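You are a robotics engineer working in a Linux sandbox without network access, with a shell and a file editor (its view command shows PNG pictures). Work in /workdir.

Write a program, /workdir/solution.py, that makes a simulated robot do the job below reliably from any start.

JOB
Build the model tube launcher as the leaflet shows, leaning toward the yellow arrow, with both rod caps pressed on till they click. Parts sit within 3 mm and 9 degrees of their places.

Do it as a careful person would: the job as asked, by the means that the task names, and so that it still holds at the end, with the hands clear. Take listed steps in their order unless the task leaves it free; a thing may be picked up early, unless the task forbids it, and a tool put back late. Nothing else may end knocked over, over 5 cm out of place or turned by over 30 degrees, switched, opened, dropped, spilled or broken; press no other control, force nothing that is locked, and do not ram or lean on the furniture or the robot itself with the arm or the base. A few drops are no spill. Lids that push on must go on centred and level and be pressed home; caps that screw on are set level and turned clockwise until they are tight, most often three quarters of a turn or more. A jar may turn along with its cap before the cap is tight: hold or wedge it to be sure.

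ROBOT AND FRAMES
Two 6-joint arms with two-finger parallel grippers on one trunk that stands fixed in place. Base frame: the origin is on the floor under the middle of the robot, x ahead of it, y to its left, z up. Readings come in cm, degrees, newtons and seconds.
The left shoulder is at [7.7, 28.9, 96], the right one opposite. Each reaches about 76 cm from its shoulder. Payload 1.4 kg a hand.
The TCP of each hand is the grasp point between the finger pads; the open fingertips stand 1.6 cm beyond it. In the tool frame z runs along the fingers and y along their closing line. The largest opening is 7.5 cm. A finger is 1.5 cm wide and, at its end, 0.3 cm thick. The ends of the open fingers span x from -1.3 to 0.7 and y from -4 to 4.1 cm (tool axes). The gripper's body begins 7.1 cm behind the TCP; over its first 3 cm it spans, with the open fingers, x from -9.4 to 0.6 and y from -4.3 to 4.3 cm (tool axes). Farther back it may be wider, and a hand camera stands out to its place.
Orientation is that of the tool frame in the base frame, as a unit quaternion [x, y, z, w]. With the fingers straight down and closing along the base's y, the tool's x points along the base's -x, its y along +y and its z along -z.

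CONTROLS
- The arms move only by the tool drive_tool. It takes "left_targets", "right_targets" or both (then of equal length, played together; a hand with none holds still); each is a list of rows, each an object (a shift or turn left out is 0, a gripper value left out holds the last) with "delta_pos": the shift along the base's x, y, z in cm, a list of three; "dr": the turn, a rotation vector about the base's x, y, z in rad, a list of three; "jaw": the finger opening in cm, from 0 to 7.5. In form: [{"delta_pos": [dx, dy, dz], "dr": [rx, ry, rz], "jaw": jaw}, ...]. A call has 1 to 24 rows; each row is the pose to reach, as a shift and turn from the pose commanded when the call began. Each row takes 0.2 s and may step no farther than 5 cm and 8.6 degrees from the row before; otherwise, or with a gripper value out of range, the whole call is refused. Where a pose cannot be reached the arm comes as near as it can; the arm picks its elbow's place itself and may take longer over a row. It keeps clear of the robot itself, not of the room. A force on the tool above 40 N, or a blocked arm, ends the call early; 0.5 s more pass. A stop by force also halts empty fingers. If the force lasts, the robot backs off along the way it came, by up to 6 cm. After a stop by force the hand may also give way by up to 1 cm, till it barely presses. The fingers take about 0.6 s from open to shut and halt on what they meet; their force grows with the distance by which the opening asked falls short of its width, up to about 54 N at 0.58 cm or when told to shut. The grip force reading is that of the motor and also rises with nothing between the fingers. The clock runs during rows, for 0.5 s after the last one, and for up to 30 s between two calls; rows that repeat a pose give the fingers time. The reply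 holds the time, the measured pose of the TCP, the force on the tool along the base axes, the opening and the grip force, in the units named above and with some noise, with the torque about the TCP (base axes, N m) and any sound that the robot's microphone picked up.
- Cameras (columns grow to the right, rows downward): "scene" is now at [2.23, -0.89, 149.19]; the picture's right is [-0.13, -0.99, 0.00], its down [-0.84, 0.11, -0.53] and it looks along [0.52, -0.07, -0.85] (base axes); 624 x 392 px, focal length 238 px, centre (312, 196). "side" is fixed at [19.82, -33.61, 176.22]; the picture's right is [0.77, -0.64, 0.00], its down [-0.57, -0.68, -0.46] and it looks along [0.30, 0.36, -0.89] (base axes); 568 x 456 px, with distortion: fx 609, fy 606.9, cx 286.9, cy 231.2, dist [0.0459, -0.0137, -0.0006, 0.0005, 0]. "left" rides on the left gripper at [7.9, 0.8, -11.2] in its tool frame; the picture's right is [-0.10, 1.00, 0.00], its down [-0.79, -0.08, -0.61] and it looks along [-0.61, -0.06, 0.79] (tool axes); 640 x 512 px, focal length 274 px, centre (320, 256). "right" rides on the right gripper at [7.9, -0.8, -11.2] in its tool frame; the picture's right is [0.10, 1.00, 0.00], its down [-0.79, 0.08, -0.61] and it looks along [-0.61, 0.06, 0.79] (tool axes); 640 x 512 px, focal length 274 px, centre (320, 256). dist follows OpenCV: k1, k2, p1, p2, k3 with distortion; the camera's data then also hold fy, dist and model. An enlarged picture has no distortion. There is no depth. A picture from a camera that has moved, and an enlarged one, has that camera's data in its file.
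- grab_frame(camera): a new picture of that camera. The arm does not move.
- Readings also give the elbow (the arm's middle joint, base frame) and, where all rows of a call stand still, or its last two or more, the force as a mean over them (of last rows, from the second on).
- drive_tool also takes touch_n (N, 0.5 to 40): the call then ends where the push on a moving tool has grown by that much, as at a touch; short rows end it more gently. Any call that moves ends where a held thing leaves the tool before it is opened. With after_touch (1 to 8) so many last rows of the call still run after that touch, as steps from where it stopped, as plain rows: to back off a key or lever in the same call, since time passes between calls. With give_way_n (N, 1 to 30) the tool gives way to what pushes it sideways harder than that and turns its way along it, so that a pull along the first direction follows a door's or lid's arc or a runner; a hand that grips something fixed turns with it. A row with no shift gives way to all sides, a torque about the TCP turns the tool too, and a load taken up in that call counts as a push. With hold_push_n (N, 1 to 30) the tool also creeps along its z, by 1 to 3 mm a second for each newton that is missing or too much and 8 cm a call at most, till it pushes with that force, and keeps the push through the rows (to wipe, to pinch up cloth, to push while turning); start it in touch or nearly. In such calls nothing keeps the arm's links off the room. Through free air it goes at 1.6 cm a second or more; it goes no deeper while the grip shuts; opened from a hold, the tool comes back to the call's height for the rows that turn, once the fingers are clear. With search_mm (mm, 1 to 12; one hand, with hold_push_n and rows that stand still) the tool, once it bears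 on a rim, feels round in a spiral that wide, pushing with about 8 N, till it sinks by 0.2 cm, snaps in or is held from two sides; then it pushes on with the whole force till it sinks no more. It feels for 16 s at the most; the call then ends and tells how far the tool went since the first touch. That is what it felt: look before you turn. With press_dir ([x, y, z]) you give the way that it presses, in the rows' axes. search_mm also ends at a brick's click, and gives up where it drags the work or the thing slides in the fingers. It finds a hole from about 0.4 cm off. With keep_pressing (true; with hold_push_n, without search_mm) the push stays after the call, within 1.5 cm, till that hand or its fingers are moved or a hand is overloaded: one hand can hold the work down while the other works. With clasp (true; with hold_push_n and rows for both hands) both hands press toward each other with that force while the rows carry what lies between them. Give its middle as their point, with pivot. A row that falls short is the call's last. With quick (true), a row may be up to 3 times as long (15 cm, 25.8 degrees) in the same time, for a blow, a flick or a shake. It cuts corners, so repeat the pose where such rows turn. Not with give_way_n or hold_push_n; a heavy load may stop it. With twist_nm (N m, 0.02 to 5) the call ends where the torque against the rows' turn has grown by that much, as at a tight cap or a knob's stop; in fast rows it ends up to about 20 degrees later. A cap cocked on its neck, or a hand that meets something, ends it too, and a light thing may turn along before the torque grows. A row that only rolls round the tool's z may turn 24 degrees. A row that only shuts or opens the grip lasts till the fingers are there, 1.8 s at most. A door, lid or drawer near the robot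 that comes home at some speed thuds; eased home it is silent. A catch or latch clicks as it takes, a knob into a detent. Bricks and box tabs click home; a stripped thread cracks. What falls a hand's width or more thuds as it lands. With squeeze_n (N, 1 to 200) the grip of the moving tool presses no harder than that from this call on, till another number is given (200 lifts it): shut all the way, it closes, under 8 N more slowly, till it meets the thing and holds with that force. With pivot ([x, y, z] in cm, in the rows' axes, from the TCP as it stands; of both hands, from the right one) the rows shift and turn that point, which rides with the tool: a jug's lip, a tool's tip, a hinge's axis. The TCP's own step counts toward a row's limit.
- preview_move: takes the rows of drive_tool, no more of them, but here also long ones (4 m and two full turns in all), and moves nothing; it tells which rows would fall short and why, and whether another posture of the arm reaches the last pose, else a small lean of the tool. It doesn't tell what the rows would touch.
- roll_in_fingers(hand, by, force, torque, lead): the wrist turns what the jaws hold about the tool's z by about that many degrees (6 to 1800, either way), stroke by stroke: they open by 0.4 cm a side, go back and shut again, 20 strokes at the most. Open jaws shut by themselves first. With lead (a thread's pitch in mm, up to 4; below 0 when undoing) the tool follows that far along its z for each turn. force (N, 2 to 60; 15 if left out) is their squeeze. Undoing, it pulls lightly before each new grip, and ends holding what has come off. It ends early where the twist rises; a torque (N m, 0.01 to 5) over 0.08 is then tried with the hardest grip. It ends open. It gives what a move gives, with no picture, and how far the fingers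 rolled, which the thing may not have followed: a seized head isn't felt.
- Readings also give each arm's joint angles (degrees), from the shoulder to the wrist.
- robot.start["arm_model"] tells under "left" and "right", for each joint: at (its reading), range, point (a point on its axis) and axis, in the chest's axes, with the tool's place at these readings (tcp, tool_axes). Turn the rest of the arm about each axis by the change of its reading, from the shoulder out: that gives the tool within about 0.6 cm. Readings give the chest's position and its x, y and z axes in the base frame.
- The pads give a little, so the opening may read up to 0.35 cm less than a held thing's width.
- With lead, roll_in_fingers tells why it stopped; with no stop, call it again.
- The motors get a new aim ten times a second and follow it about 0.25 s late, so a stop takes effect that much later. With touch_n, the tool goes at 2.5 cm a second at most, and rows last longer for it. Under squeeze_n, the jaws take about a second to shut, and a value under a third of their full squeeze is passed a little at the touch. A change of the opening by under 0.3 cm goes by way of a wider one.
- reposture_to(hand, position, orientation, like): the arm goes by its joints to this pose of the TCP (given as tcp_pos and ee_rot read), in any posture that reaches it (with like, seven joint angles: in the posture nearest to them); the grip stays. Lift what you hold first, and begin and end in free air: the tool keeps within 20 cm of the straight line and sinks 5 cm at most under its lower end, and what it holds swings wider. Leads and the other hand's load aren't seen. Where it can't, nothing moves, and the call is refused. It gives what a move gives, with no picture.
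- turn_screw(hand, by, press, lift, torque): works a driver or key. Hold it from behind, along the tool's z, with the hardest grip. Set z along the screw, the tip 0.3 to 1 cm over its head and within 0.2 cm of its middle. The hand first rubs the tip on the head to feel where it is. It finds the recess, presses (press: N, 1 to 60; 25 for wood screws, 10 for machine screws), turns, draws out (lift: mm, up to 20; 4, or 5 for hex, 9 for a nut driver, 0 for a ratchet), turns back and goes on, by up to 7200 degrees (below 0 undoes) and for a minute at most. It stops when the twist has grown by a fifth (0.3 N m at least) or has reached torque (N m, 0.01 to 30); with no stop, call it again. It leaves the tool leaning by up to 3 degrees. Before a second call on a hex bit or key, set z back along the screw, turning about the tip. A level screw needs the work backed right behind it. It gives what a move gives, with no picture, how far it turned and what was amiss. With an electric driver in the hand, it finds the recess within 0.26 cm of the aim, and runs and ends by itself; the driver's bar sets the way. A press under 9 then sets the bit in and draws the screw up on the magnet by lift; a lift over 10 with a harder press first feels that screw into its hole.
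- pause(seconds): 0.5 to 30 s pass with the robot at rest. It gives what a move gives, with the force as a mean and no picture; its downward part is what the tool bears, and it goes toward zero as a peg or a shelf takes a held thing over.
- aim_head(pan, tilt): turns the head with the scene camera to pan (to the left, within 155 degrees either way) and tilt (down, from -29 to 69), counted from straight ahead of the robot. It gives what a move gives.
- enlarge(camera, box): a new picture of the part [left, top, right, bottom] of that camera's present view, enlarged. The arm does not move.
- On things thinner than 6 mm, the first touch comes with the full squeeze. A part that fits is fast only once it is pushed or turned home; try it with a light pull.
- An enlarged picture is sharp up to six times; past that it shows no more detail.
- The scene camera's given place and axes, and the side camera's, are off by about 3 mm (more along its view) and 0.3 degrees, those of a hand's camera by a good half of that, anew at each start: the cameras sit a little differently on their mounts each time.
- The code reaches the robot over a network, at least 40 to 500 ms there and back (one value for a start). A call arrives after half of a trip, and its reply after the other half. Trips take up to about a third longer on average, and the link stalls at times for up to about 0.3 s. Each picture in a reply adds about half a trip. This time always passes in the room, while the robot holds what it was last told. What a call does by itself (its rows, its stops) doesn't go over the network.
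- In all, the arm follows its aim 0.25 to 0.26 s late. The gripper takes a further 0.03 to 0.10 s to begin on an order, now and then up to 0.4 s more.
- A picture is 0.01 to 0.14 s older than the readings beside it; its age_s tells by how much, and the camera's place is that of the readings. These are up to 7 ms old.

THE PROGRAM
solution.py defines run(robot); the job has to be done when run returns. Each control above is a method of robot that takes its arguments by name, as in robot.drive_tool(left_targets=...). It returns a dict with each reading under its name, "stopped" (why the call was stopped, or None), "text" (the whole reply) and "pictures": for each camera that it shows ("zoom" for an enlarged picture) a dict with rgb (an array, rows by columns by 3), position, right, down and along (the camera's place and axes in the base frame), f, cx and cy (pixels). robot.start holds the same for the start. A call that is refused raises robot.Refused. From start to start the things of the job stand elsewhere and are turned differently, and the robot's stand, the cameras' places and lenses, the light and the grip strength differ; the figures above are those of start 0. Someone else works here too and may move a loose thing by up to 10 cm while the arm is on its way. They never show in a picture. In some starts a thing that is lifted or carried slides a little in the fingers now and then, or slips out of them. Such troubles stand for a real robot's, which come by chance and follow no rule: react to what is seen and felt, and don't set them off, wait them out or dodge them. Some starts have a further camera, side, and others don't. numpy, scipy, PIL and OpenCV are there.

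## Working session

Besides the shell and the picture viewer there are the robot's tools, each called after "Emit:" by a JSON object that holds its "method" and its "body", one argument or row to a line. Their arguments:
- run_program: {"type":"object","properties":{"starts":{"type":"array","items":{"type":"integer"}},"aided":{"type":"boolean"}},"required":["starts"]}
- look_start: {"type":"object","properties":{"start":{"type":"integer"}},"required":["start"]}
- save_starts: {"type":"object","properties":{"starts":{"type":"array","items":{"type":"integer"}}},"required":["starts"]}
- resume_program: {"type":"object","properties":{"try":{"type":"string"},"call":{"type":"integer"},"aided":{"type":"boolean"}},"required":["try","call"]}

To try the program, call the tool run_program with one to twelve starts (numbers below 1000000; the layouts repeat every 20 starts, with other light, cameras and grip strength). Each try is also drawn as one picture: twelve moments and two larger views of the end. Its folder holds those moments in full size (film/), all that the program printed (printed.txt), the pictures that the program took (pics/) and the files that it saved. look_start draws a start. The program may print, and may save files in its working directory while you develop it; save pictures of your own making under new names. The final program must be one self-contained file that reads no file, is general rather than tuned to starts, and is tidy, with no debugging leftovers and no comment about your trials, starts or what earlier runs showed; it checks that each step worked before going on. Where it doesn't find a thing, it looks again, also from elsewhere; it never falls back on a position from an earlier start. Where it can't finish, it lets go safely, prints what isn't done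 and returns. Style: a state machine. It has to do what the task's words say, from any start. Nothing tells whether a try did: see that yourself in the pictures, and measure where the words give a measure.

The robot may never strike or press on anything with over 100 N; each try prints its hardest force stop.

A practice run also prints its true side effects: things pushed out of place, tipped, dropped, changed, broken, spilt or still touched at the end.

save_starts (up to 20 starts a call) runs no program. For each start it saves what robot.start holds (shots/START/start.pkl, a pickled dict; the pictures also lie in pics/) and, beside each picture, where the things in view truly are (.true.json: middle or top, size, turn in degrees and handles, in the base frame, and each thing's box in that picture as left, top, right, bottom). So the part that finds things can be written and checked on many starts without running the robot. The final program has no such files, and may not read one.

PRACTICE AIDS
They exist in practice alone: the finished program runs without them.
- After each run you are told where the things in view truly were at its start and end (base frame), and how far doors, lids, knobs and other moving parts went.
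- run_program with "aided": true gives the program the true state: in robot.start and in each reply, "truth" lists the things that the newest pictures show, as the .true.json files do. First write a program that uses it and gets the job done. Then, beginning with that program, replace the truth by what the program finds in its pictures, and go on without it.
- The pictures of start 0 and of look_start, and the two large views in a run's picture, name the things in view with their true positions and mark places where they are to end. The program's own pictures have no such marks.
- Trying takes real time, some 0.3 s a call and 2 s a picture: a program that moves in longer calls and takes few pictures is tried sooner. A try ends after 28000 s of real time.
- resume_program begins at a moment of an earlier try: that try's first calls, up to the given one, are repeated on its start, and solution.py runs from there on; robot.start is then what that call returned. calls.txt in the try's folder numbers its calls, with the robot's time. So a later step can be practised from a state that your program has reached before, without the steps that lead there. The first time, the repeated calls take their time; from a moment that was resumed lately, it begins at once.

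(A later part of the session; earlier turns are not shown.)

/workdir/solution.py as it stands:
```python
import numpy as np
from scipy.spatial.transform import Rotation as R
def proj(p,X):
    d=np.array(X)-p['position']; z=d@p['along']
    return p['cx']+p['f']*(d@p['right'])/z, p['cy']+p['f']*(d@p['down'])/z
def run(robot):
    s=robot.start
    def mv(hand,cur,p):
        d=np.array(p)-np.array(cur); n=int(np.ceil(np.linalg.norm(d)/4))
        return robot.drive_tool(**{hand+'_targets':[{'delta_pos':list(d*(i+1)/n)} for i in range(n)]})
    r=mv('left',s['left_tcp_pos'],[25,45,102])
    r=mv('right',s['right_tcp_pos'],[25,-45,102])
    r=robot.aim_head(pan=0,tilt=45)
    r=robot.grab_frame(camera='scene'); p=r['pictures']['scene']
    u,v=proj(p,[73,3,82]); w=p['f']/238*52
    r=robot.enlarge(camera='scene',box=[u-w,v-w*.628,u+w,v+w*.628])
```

View /workdir/pics/leaf.png

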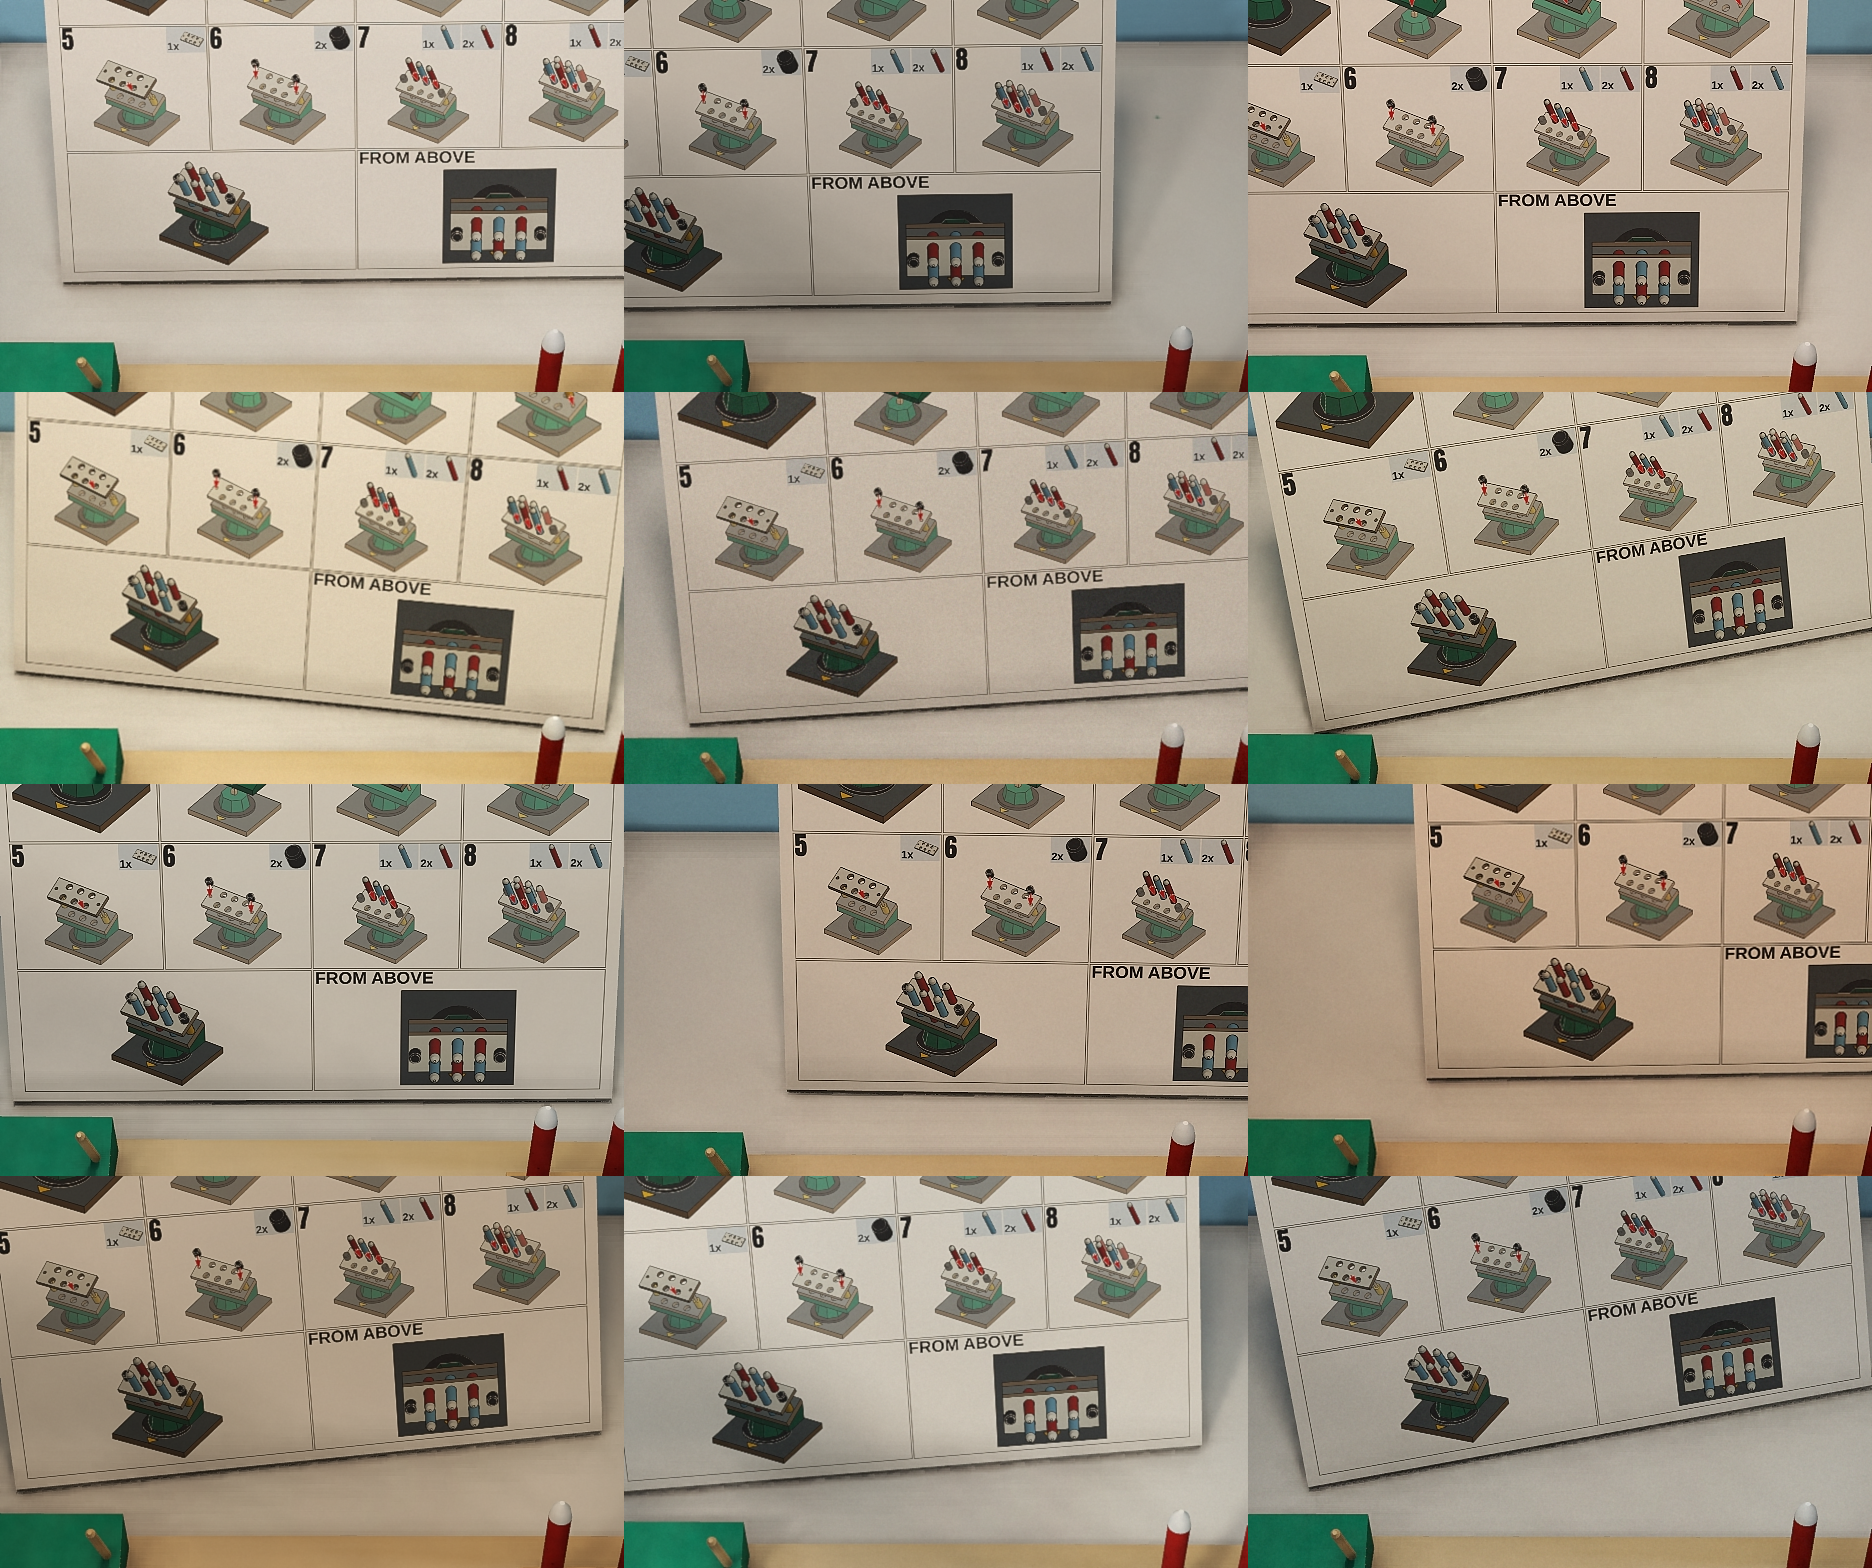

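```bash
mkdir -p /workdir/dev; cd /workdir; cat > dev/base.py <<'E'
import numpy as np
from scipy.spatial.transform import Rotation as Rot
def rv(v): return Rot.from_rotvec(v).as_matrix()
def logr(M): return Rot.from_matrix(M).as_rotvec()
def rx(a): return rv([np.radians(a),0,0])
def ry(a): return rv([0,np.radians(a),0])
def rz(a): return rv([0,0,np.radians(a)])
def T(R=np.eye(3),p=(0,0,0)):
    M=np.eye(4); M[:3,:3]=R; M[:3,3]=p; return M
inv=np.linalg.inv
DOWN=np.diag([-1.,1,-1])
def camT(p): return T(np.column_stack([p['right'],p['down'],p['along']]),p['position'])
def proj(p,X):
    d=np.array(X)-p['position']; z=d@p['along']
    return np.stack([p['cx']+p['f']*(d@p['right'])/z, p['cy']+p['f']*(d@p['down'])/z],-1)
def tool(r,h): return T(Rot.from_quat(r[h+'_ee_rot']).as_matrix(),r[h+'_tcp_pos'])
class Kin:
    def __init__(s,m,chest=(0,0,96)):
        k=[0,1,3,4,5,6]
        s.at=np.array(m['at'])[k]; s.rng=np.array(m['range'])[k]; s.pt=np.array(m['point'])[k]+chest; s.ax=np.array(m['axis'])[k]
        s.ax/=np.linalg.norm(s.ax,axis=1)[:,None]
        s.T0=T(Rot.from_matrix(np.array(m['tool_axes']).T).as_matrix(),np.array(m['tcp'])+chest)
    def fk(s,q,jac=False):
        M=np.eye(4); P=[];A=[]
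        for i in range(6):
            P.append(M[:3,:3]@s.pt[i]+M[:3,3]); A.append(M[:3,:3]@s.ax[i])
            R=rv(s.ax[i]*np.radians(q[i]-s.at[i])); M=M@T(R,s.pt[i]-R@s.pt[i])
        M=M@s.T0
        if not jac: return M
        P=np.array(P);A=np.array(A)
        return M,np.vstack([np.cross(A,M[:3,3]-P).T,A.T]),P
    def ik(s,G,q=None):
        q=np.array(s.at if q is None else q,float)
        for _ in range(80):
            M,J,_p=s.fk(q,True); e=np.r_[G[:3,3]-M[:3,3],20*logr(G[:3,:3]@M[:3,:3].T)]
            if np.linalg.norm(e)<1e-3: break
            J=J*np.array([1,1,1,20,20,20])[:,None]
            d=np.degrees(np.linalg.solve(J.T@J+0.5*np.eye(6),J.T@e)); d*=min(1,15/np.abs(d).max()); q=q+d
        return q,np.linalg.norm(e),np.min(np.minimum(q-s.rng[:,0],s.rng[:,1]-q))
class Arm:
    def __init__(s,robot,h): s.rb=robot; s.h=h; s.r=robot.start
    def pose(s): return tool(s.r,s.h)
    def drive(s,rows,**k):
        s.r=s.rb.drive_tool(**{s.h+'_targets':rows},**k); return s.r
    def shift(s,d,w=(0,0,0),jaw=None,step=3.,astep=7.,hold=0,**k):
        d=np.array(d,float); w=np.array(w,float)
        n=int(max(1,np.ceil(np.linalg.norm(d)/step),np.ceil(np.degrees(np.linalg.norm(w))/astep)))
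        parts=int(np.ceil(n/(24-hold))); n=int(np.ceil(n/parts))
        for _ in range(parts):
            rows=[{'delta_pos':[float(x) for x in d*(i+1)/n/parts],'dr':[float(x) for x in w*(i+1)/n/parts]} for i in range(n)]
            rows+=[dict(rows[-1])]*hold
            if jaw is not None:
                for r in rows: r['jaw']=jaw
            s.drive(rows,**k)
        return s.r
    def goto(s,G,**k):
        M=s.pose(); return s.shift(G[:3,3]-M[:3,3],logr(G[:3,:3]@M[:3,:3].T),**k)
E
cat > dev/kin_test.py <<'E'
from base import *
import pickle
d=pickle.load(open('../shots/0/start.pkl','rb'))
K={h:Kin(d['arm_model'][h]) for h in('left','right')}
np.set_printoptions(precision=1,suppress=True,linewidth=150)
print(np.array(d['arm_model']['left']['tool_axes']), tool(d,'left'))
for name,p,tilt in [('cradle',(59.6,22,76),0),('breech',(51.9,22,76),0),('guide',(43.1,22,76),0),('mount',(48.5,3,82),0),('asm',(47,3,86),25),('asmhi',(42,3,98),25),('sp',(44,-10,77),0),('cap',(44,-26.5,76),0),('tube',(58,-21.6,85),0),('tubeup',(58,-12,92),0)]:
  for h in K:
    out=[]
    for yaw in(-135,-90,-45,0,45,90,135,180):
        G=T(ry(-tilt)@rz(yaw)@DOWN,p)
        q0=K[h].ik(T(ry(-tilt)@DOWN,p))[0]
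        q0[5]=np.clip(q0[5]+yaw*(1 if h=='left' else -1),-180,180)
        q,e,m=K[h].ik(G,q0); q[5]=(q[5]+180)%360-180
        m=np.min(np.minimum(q-K[h].rng[:,0],K[h].rng[:,1]-q))
        out.append(f'{yaw}:{m:.0f}'+('' if e<.01 else 'X'))
        if yaw==0: qq=q
    print(name,h,' '.join(out),qq)
E
cd dev; python3 kin_test.py
```

```text
[[-1.  0. -0.]
 [ 0.  1. -0.]
 [ 0. -0. -1.]] [[-1.   0.   0.  32.1]
 [ 0.   1.  -0.   9.3]
 [-0.  -0.  -1.  97.1]
 [ 0.   0.   0.   1. ]]
cradle left -135:-18 -90:5X -45:6X 0:6X 45:6X 90:8X 135:-26 180:-53 [ 7.9 88.5  7.8 80.8 90.   7.9]
cradle right -135:-61X -90:-17X -45:12X 0:12X 45:12X 90:12X 135:12X 180:-18X [41.9 87.7 14.  48.4 90.8 45.5]
breech left -135:-2 -90:35 -45:28 0:25 45:31 90:24 135:-24 180:-51 [ 9.  67.7 49.8 62.5 90.   9. ]
breech right -135:-58X -90:-19X -45:23X 0:23X 45:23X 90:23X 135:23X 180:-12X [45.9 80.9 24.8 61.9 90.1 47.5]
guide left -135:1 -90:46 -45:46 0:45 45:48 90:22 135:-25 180:-48 [10.9 46.9 90.5 42.5 90.  10.9]
guide right -135:-52X -90:-25X -45:5X 0:5X 45:5X 90:5X 135:5X 180:-5X [51.4 89.4  7.1 76.3 90.  52.4]
mount left -135:-28 -90:1X -45:-3X 0:-4X 45:-12 90:-36 135:-48 180:-43 [29.9 84.2  3.1 91.7 90.  30. ]
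mount right -135:-54 -90:-6 -45:3X 0:6X 45:7X 90:5X 135:4X 180:-21 [35.1 78.5 15.2 82.3 89.9 35.5]
asm left -135:24 -90:48 -45:44 0:46 45:43 90:-3 135:-52 180:-23 [ 35.4  41.4  76.1  41.8 104.2  32.8]
asm right -135:-58 -90:-9 -45:37 0:37 45:33 90:37 135:29 180:-17 [ 41.   51.8  57.5  51.3 106.1  38.2]
asmhi left -135:29 -90:26 -45:23 0:25 45:30 90:-7 135:-57 180:-18 [ 39.3  29.6  67.4  63.1 105.5  36.6]
asmhi right -135:-61 -90:-14 -45:23 0:15 45:9 90:15 135:24 180:-12 [ 45.   43.   45.5  73.3 107.4  42.2]
sp left -135:0X -90:0X -45:0X 0:0X 45:0X 90:-15 135:-60 180:-12 [43.3 90.2  2.2 84.  90.  43.7]
sp right -135:-43 -90:6 -45:40 0:35 45:34 90:39 135:17 180:-31 [25.3 55.3 71.7 52.9 90.  25.3]
cap left -135:25X -90:25X -45:25X 0:25X 45:18X 90:-27X 135:-51X 180:-5X [53.1 79.9 27.  58.  90.1 55.3]
cap right -135:-18 -90:29 -45:47 0:45 45:47 90:40 135:-6 180:-56 [ 4.7 47.4 89.5 43.  90.   4.7]
tube left -135:17X -90:19X -45:19X 0:19X 45:17X 90:-16X 135:-62X 180:-17X [42.4 75.1 22.2 69.4 89.9 44.1]
tube right -135:-25 -90:-3X -45:-3X 0:-2X 45:-2X 90:-4X 135:-18 180:-52 [ 8.5 78.7  8.6 89.9 90.   8.5]
tubeup left -135:7X -90:9X -45:10X 0:9X 45:8X 90:-9X 135:-56X 180:-22X [36.6 68.2 22.2 78.7 89.7 37.8]
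tubeup right -135:-34X -90:-9X -45:-7X 0:-5X 45:-5X 90:-7X 135:-10X 180:-41X [17.6 71.7  9.7 93.2 89.9 18. ]
```

```bash
cd /workdir; cat > dev/kin2.py <<'E'
from base import *
import pickle
d=pickle.load(open('../shots/0/start.pkl','rb'))
K={h:Kin(d['arm_model'][h]) for h in('left','right')}
np.set_printoptions(precision=0,suppress=True,linewidth=150)
def chk(h,G):
    best=None
    for q6 in (-80,0,80):
        q,e,m=K[h].ik(G,[20,45,80,50,90,q6]); q[5]=(q[5]+180)%360-180
        m=np.min(np.minimum(q-K[h].rng[:,0],K[h].rng[:,1]-q))
        if e<.01 and (best is None or m>best[1]): best=(q,m)
    return best
if __name__=='__main__':
  for name,h,p,yaws in [('cradle','left',(59.6,22,76.5),(-90,90)),('cradleup','left',(59.6,22,82),(-90,90)),('mount','left',(48.5,3,81),(-90,90)),('mountup','left',(48.5,3,86),(-90,90)),('tube','right',(58,-12,84),(0,20)),('tubeup','right',(58,-12,88),(0,20))]:
    for yaw in yaws:
        print(name,yaw,end=' ')
        for tilt in (0,5,10,15,25,35,45):
            b=chk(h,T(ry(-tilt)@rz(yaw)@DOWN,p)); print(tilt,'X' if b is None else f'{b[1]:.0f}(e{b[0][2]:.0f})',end=' | ')
        print()
E
cd dev; python3 kin2.py
cat > photo1.py <<'E'
def run(robot):
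    import pickle
    L=Arm(robot,'left'); Rr=Arm(robot,'right'); out=[]
    def shot(A,tag,pts):
        r=robot.grab_frame(camera=A.h); p=r['pictures'][A.h]; A.r=r
        rec={'tag':tag,'hand':A.h,'tool':tool(r,A.h),'q':r[A.h+'_joint angles'],'pic':p,'zoom':[]}
        for X,rad in pts:
            u,v=proj(p,X); w=rad*p['f']/np.linalg.norm(np.array(X)-p['position'])
            b=[max(0,u-w),max(0,v-.8*w),min(640,u+w),min(512,v+.8*w)]
            rec['zoom'].append(robot.enlarge(camera=A.h,box=[float(x) for x in b])['pictures']['zoom'])
        out.append(rec); print(tag,r[A.h+'_tcp_pos'],r[A.h+'_joint angles'])
    def view(A,X,tilt,yaw,dist,tag,pts,up=0):
        R=ry(-tilt)@rz(yaw)@DOWN
        dirc=np.array([-.576+up,0,.817]); dirc/=np.linalg.norm(dirc)
        P=np.array(X)-R@(np.array([7.9,0,-11.2])+dirc*dist)
        A.goto(T(R,P)); print(A.r['stopped']); shot(A,tag,pts)
    Rr.goto(T(DOWN,[25,-45,102]))
    L.goto(T(ry(-25)@DOWN,[42,15,97]))
    C=(59.6,22,77.5);B=(51.9,22,76);G=(43.1,22,75.5);M=(48.5,3,78)
    view(L,C,25,0,22,'c_front',[(C,10)],.3)
    view(L,C,25,-90,24,'c_side',[(C,8)],.3)
    view(L,B,10,-90,22,'b_side',[(B,8)],.3)
    view(L,G,0,-90,20,'g_side',[(G,8)],.3)
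    view(L,G,0,0,20,'g_front',[(G,9),(B,9)],.3)
    view(L,M,15,0,24,'m_front',[(M,11),((48.5,3,80),4)],.3)
    view(L,M,20,-90,26,'m_side',[(M,11),((48.5,3,80),4)],.3)
    L.goto(T(ry(-25)@DOWN,[42,15,97])); L.goto(T(DOWN,[25,45,102]))
    Rr.goto(T(ry(-15)@DOWN,[40,-20,97]))
    view(Rr,(44,-12.7,76),0,0,20,'sp',[((44,-10,76),3),((44,-15.5,76),3)],.2)
    view(Rr,(44,-23.7,76),15,0,20,'cap',[((44,-21,76),3),((44,-26.5,76),3)],.2)
    Rr.goto(T(ry(-25)@DOWN,[42,-20,92]))
    view(Rr,(52,-16.8,80),35,0,24,'tubes',[((55,-16.8,80),10),((52,-16.8,84),3)],.1)
    Rr.goto(T(ry(-25)@DOWN,[40,-10,92]))
    view(Rr,(48.5,3,78),35,20,24,'m_low',[((48.5,3,78),10),((48.5,3,80),4),(C,7)],.1)
    pickle.dump(out,open('photos.pkl','wb'))
E
cat base.py photo1.py > ../solution.py
```

```text
cradle -90 0 X | 5 19(e29) | 10 35(e50) | 15 42(e62) | 25 42(e80) | 35 41(e93) | 45 40(e103) | 
cradle 90 0 X | 5 24(e44) | 10 24(e58) | 15 24(e69) | 25 24(e86) | 35 24(e99) | 45 25(e109) | 
cradleup -90 0 X | 5 X | 10 25(e43) | 15 38(e58) | 25 42(e77) | 35 41(e92) | 45 40(e103) | 
cradleup 90 0 X | 5 17(e36) | 10 24(e54) | 15 24(e66) | 25 24(e84) | 35 24(e98) | 45 25(e109) | 
mount -90 0 2(e14) | 5 20(e43) | 10 30(e55) | 15 39(e64) | 25 55(e79) | 35 65(e90) | 45 58(e100) | 
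mount 90 0 -0(e63) | 5 -1(e72) | 10 -1(e79) | 15 -2(e87) | 25 -2(e99) | 35 -1(e110) | 45 1(e118) | 
mountup -90 0 X | 5 8(e30) | 10 21(e47) | 15 30(e58) | 25 46(e74) | 35 62(e87) | 45 58(e97) | 
mountup 90 0 -0(e56) | 5 -1(e66) | 10 -1(e74) | 15 -2(e82) | 25 -2(e95) | 35 -1(e106) | 45 1(e116) | 
tube 0 0 X | 5 X | 10 X | 15 X | 25 42(e53) | 35 62(e74) | 45 72(e89) | 
tube 20 0 X | 5 X | 10 X | 15 X | 25 40(e51) | 35 62(e72) | 45 71(e88) | 
tubeup 0 0 X | 5 X | 10 X | 15 X | 25 33(e45) | 35 55(e69) | 45 72(e86) | 
tubeup 20 0 X | 5 X | 10 X | 15 X | 25 32(e42) | 35 54(e67) | 45 71(e84) | 
```

Emit:
{"method": "run_program", "body": {
  "starts": [0]
}}

```text
start 0: the program crashed; ended at 5 s after 4 calls; force stops 0; side effects: none; picture: runs/004_start0/film.png
truly, at the start (base frame, cm): launcher cradle middle [59.6, 22.0, 78.4], turned -90.0 degrees; breech plate middle [51.9, 22.0, 75.5], turned -90.0 degrees; spacer middle [44.0, -10.0, 76.1], turned -90.0 degrees; spacer middle [44.0, -15.5, 76.1], turned -90.0 degrees; guide plate middle [43.1, 22.0, 75.3], turned -90.0 degrees; red launch tube middle [58.0, -12.0, 80.3], turned -90.0 degrees; blue launch tube middle [58.0, -21.6, 80.3], turned -90.0 degrees; red launch tube middle [58.0, -16.8, 80.3], turned -90.0 degrees; blue launch tube middle [52.0, -16.8, 80.3], turned -90.0 degrees; red launch tube middle [52.0, -12.0, 80.3], turned -90.0 degrees; blue launch tube middle [52.0, -21.6, 80.3], turned -90.0 degrees; rod cap middle [44.0, -21.0, 75.6], turned -90.0 degrees; rod cap middle [44.0, -26.5, 75.6], turned -90.0 degrees; launcher mount middle [48.5, 3.0, 77.7], turned -90.0 degrees; launcher board middle [51.5, 3.0, 75.5], turned -90.0 degrees; teal t-shirt middle [44.8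, -40.5, 76.2], its own corners (two of the hem, then the upper outer ends) [[49.9, -38.2, 74.3], [44.4, -41.1, 74.2], [41.6, -34.3, 74.1], [49.2, -52.0, 74.1]], the middle of its top edge [40.3, -44.0, 74.2], 22% lying open
truly, at the end (base frame, cm): launcher cradle middle [59.6, 22.0, 78.4], turned -90.0 degrees; breech plate middle [51.9, 22.0, 75.5], turned -90.0 degrees; spacer middle [44.0, -10.0, 76.1], turned -90.0 degrees; spacer middle [44.0, -15.5, 76.1], turned -90.0 degrees; guide plate middle [43.1, 22.0, 75.3], turned -90.0 degrees; red launch tube middle [58.0, -12.0, 80.3], turned -90.0 degrees; blue launch tube middle [58.0, -21.6, 80.3], turned -90.0 degrees; red launch tube middle [58.0, -16.8, 80.3], turned -90.0 degrees; blue launch tube middle [52.0, -16.8, 80.3], turned -90.0 degrees; red launch tube middle [52.0, -12.0, 80.3], turned -90.0 degrees; blue launch tube middle [52.0, -21.6, 80.3], turned -90.0 degrees; rod cap middle [44.0, -21.0, 75.6], turned -90.0 degrees; rod cap middle [44.0, -26.5, 75.6], turned -90.0 degrees; launcher mount middle [48.5, 3.0, 77.7], turned -90.0 degrees; launcher board middle [51.5, 3.0, 75.5], turned -90.0 degrees; orange t-shirt middle [46.7, 46.5, 76.5], its own corners (two of the hem, then the upper outer ends) [[45.2, 42.7, 74.2], [50.2, 46.7, 77.9], [57.4, 48.7, 75.8], [36.2, 41.3, 74.1]], the middle of its top edge [52.0, 58.4, 74.5], 22% lying open
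None
Traceback (most recent call last):
  File "solution.py", line 77, in run
    view(L,C,25,0,22,'c_front',[(C,10)],.3)
    ~~~~^^^^^^^^^^^^^^^^^^^^^^^^^^^^^^^^^^^
  File "solution.py", line 73, in view
    A.goto(T(R,P)); print(A.r['stopped']); shot(A,tag,pts)
                                           ~~~~^^^^^^^^^^^
  File "solution.py", line 63, in shot
    rec={'tag':tag,'hand':A.h,'tool':tool(r,A.h),'q':r[A.h+'_joint angles'],'pic':p,'zoom':[]}
                                     ~~~~^^^^^^^
  File "solution.py", line 16, in tool
    def tool(r,h): return T(Rot.from_quat(r[h+'_ee_rot']).as_matrix(),r[h+'_tcp_pos'])
                                          ~^^^^^^^^^^^^^
KeyError: 'left_ee_rot'
```

```bash
cd /workdir/dev; sed -i "s/r=robot.grab_frame(camera=A.h); p=r\['pictures'\]\[A.h\]; A.r=r/p=robot.grab_frame(camera=A.h)['pictures'][A.h]; r=A.r/" photo1.py; grep -n grab_frame photo1.py; cat base.py photo1.py > ../solution.py
```

```text
5:        p=robot.grab_frame(camera=A.h)['pictures'][A.h]; r=A.r
```

Emit:
{"method": "run_program", "body": {
  "starts": [0]
}}

```text
start 0: the program ran to its end; ended at 42 s after 48 calls; force stops 0; side effects: none; picture: runs/005_start0/film.png
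truly, at the start (base frame, cm): launcher cradle middle [59.6, 22.0, 78.4], turned -90.0 degrees; breech plate middle [51.9, 22.0, 75.5], turned -90.0 degrees; spacer middle [44.0, -10.0, 76.1], turned -90.0 degrees; spacer middle [44.0, -15.5, 76.1], turned -90.0 degrees; guide plate middle [43.1, 22.0, 75.3], turned -90.0 degrees; red launch tube middle [58.0, -12.0, 80.3], turned -90.0 degrees; blue launch tube middle [58.0, -21.6, 80.3], turned -90.0 degrees; red launch tube middle [58.0, -16.8, 80.3], turned -90.0 degrees; blue launch tube middle [52.0, -16.8, 80.3], turned -90.0 degrees; red launch tube middle [52.0, -12.0, 80.3], turned -90.0 degrees; blue launch tube middle [52.0, -21.6, 80.3], turned -90.0 degrees; rod cap middle [44.0, -21.0, 75.6], turned -90.0 degrees; rod cap middle [44.0, -26.5, 75.6], turned -90.0 degrees; launcher mount middle [48.5, 3.0, 77.7], turned -90.0 degrees; launcher board middle [51.5, 3.0, 75.5], turned -90.0 degrees; teal t-shirt middle [44.8, -40.5, 76.2], its own corners (two of the hem, then the upper outer ends) [[49.9, -38.2, 74.3], [44.4, -41.1, 74.2], [41.6, -34.3, 74.1], [49.2, -52.0, 74.1]], the middle of its top edge [40.3, -44.0, 74.2], 22% lying open
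truly, at the end (base frame, cm): launcher cradle middle [59.6, 22.0, 78.4], turned -90.0 degrees; breech plate middle [51.9, 22.0, 75.5], turned -90.0 degrees; spacer middle [44.0, -10.0, 76.1], turned -90.0 degrees; spacer middle [44.0, -15.5, 76.1], turned -90.0 degrees; guide plate middle [43.1, 22.0, 75.3], turned -90.0 degrees; red launch tube middle [58.0, -12.0, 80.3], turned -90.0 degrees; blue launch tube middle [58.0, -21.6, 80.3], turned -90.0 degrees; red launch tube middle [58.0, -16.8, 80.3], turned -90.0 degrees; blue launch tube middle [52.0, -16.8, 80.3], turned -90.0 degrees; red launch tube middle [52.0, -12.0, 80.3], turned -90.0 degrees; blue launch tube middle [52.0, -21.6, 80.3], turned -90.0 degrees; rod cap middle [44.0, -21.0, 75.6], turned -90.0 degrees; rod cap middle [44.0, -26.5, 75.6], turned -90.0 degrees; launcher mount middle [48.5, 3.0, 77.7], turned -90.0 degrees; launcher board middle [51.5, 3.0, 75.5], turned -90.0 degrees; orange t-shirt middle [46.7, 46.5, 76.5], its own corners (two of the hem, then the upper outer ends) [[45.2, 42.7, 74.2], [50.2, 46.7, 77.9], [57.4, 48.7, 75.8], [36.2, 41.3, 74.1]], the middle of its top edge [52.0, 58.4, 74.5], 22% lying open
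None
c_front [56.08, 22.41, 87.46] [9.7, 40.3, 0.0, 75.5, 37.5, 95.7, 8.9]
None
c_side [55.41, 22.14, 86.38] [15.5, 38.7, 0.0, 82.9, 37.7, 95.0, -73.9]
None
b_side [51.69, 20.83, 86.15] [18.0, 37.4, 0.0, 83.7, 46.1, 94.1, -75.2]
None
g_side [42.8, 20.8, 83.17] [20.3, 34.0, 0.0, 95.0, 52.0, 90.1, -70.1]
None
g_front [43.93, 21.49, 84.54] [11.5, 37.9, 0.0, 84.6, 55.0, 89.7, 9.2]
None
m_front [45.91, 2.6, 89.54] [33.7, 45.5, 0.0, 59.6, 60.9, 96.2, 34.3]
None
m_side [43.12, 4.28, 88.44] [44.2, 37.6, 0.0, 79.3, 50.4, 105.7, -44.0]
None
sp [44.2, -13.2, 83.45] [22.2, 46.2, 0.0, 73.0, 59.8, 92.0, 22.7]
None
cap [41.14, -22.99, 81.51] [10.8, 27.3, 0.0, 108.8, 32.8, 92.2, 12.7]
None
tubes [42.67, -16.98, 87.39] [22.8, 11.6, 0.0, 120.7, 15.0, 102.5, 18.5]
None
m_low [38.11, 0.6, 82.89] [50.5, 36.3, 0.0, 93.5, 31.7, 115.7, 28.3]
```

```bash
cd /workdir; ls runs/005_start0; cat > dev/mont.py <<'E'
import sys,cv2,numpy as np
def mont(ims,path,cols=3,w=640,h=512,labels=None):
    rows=(len(ims)+cols-1)//cols; W=np.zeros((rows*h,cols*w,3),np.uint8)
    for i,im in enumerate(ims):
        s=min(w/im.shape[1],h/im.shape[0]); im=cv2.resize(im,None,fx=s,fy=s,interpolation=cv2.INTER_AREA) if s!=1 else im.copy()
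        im=np.ascontiguousarray(im[:h,:w])
        if labels: cv2.putText(im,str(labels[i]),(4,16),0,.5,(255,0,255),1,cv2.LINE_AA)
        W[i//cols*h:i//cols*h+im.shape[0],i%cols*w:i%cols*w+im.shape[1]]=im
    cv2.imwrite(path,W[...,::-1])
if __name__=='__main__':
    # mont.py out cols width files...
    fs=sys.argv[4:]; w=int(sys.argv[3]); ims=[cv2.imread(f)[...,::-1] for f in fs]
    mont(ims,sys.argv[1],int(sys.argv[2]),w,int(w*ims[0].shape[0]/ims[0].shape[1]),[f.split('/')[-1][:-4] for f in fs])
E
cd dev; python3 -c "
import pickle
from mont import mont
P=pickle.load(open('../runs/005_start0/photos.pkl','rb'))
Z=[(r['tag'],z) for r in P for z in r['zoom']]
print([(i,t,z['rgb'].shape,z['f']) for i,(t,z) in enumerate(Z)])
mont([z['rgb'] for t,z in Z[:6]],'../pics/m0.png',labels=[t for t,z in Z[:6]])
mont([z['rgb'] for t,z in Z[6:12]],'../pics/m1.png',labels=[t for t,z in Z[6:12]])
mont([z['rgb'] for t,z in Z[13:19]],'../pics/m2.png',labels=[t for t,z in Z[13:19]])
"
```

```text
calls.txt
film
film.png
photos.pkl
pics
printed.txt
solution.py
[(0, 'c_front', (512, 640, 3), 725.6), (1, 'c_side', (512, 640, 3), 898.6), (2, 'b_side', (512, 640, 3), 898.0), (3, 'g_side', (512, 640, 3), 801.0), (4, 'g_front', (512, 640, 3), 758.6), (5, 'g_front', (512, 640, 3), 902.8), (6, 'm_front', (512, 640, 3), 705.6), (7, 'm_front', (512, 640, 3), 1807.5), (8, 'm_side', (512, 640, 3), 720.6), (9, 'm_side', (512, 640, 3), 1845.6), (10, 'sp', (512, 640, 3), 2180.7), (11, 'sp', (512, 640, 3), 2159.2), (12, 'cap', (512, 640, 3), 2092.2), (13, 'cap', (512, 640, 3), 2096.6), (14, 'tubes', (512, 640, 3), 886.4), (15, 'tubes', (512, 640, 3), 2495.8), (16, 'm_low', (512, 640, 3), 815.5), (17, 'm_low', (512, 640, 3), 1975.6), (18, 'm_low', (512, 640, 3), 1959.0)]
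```

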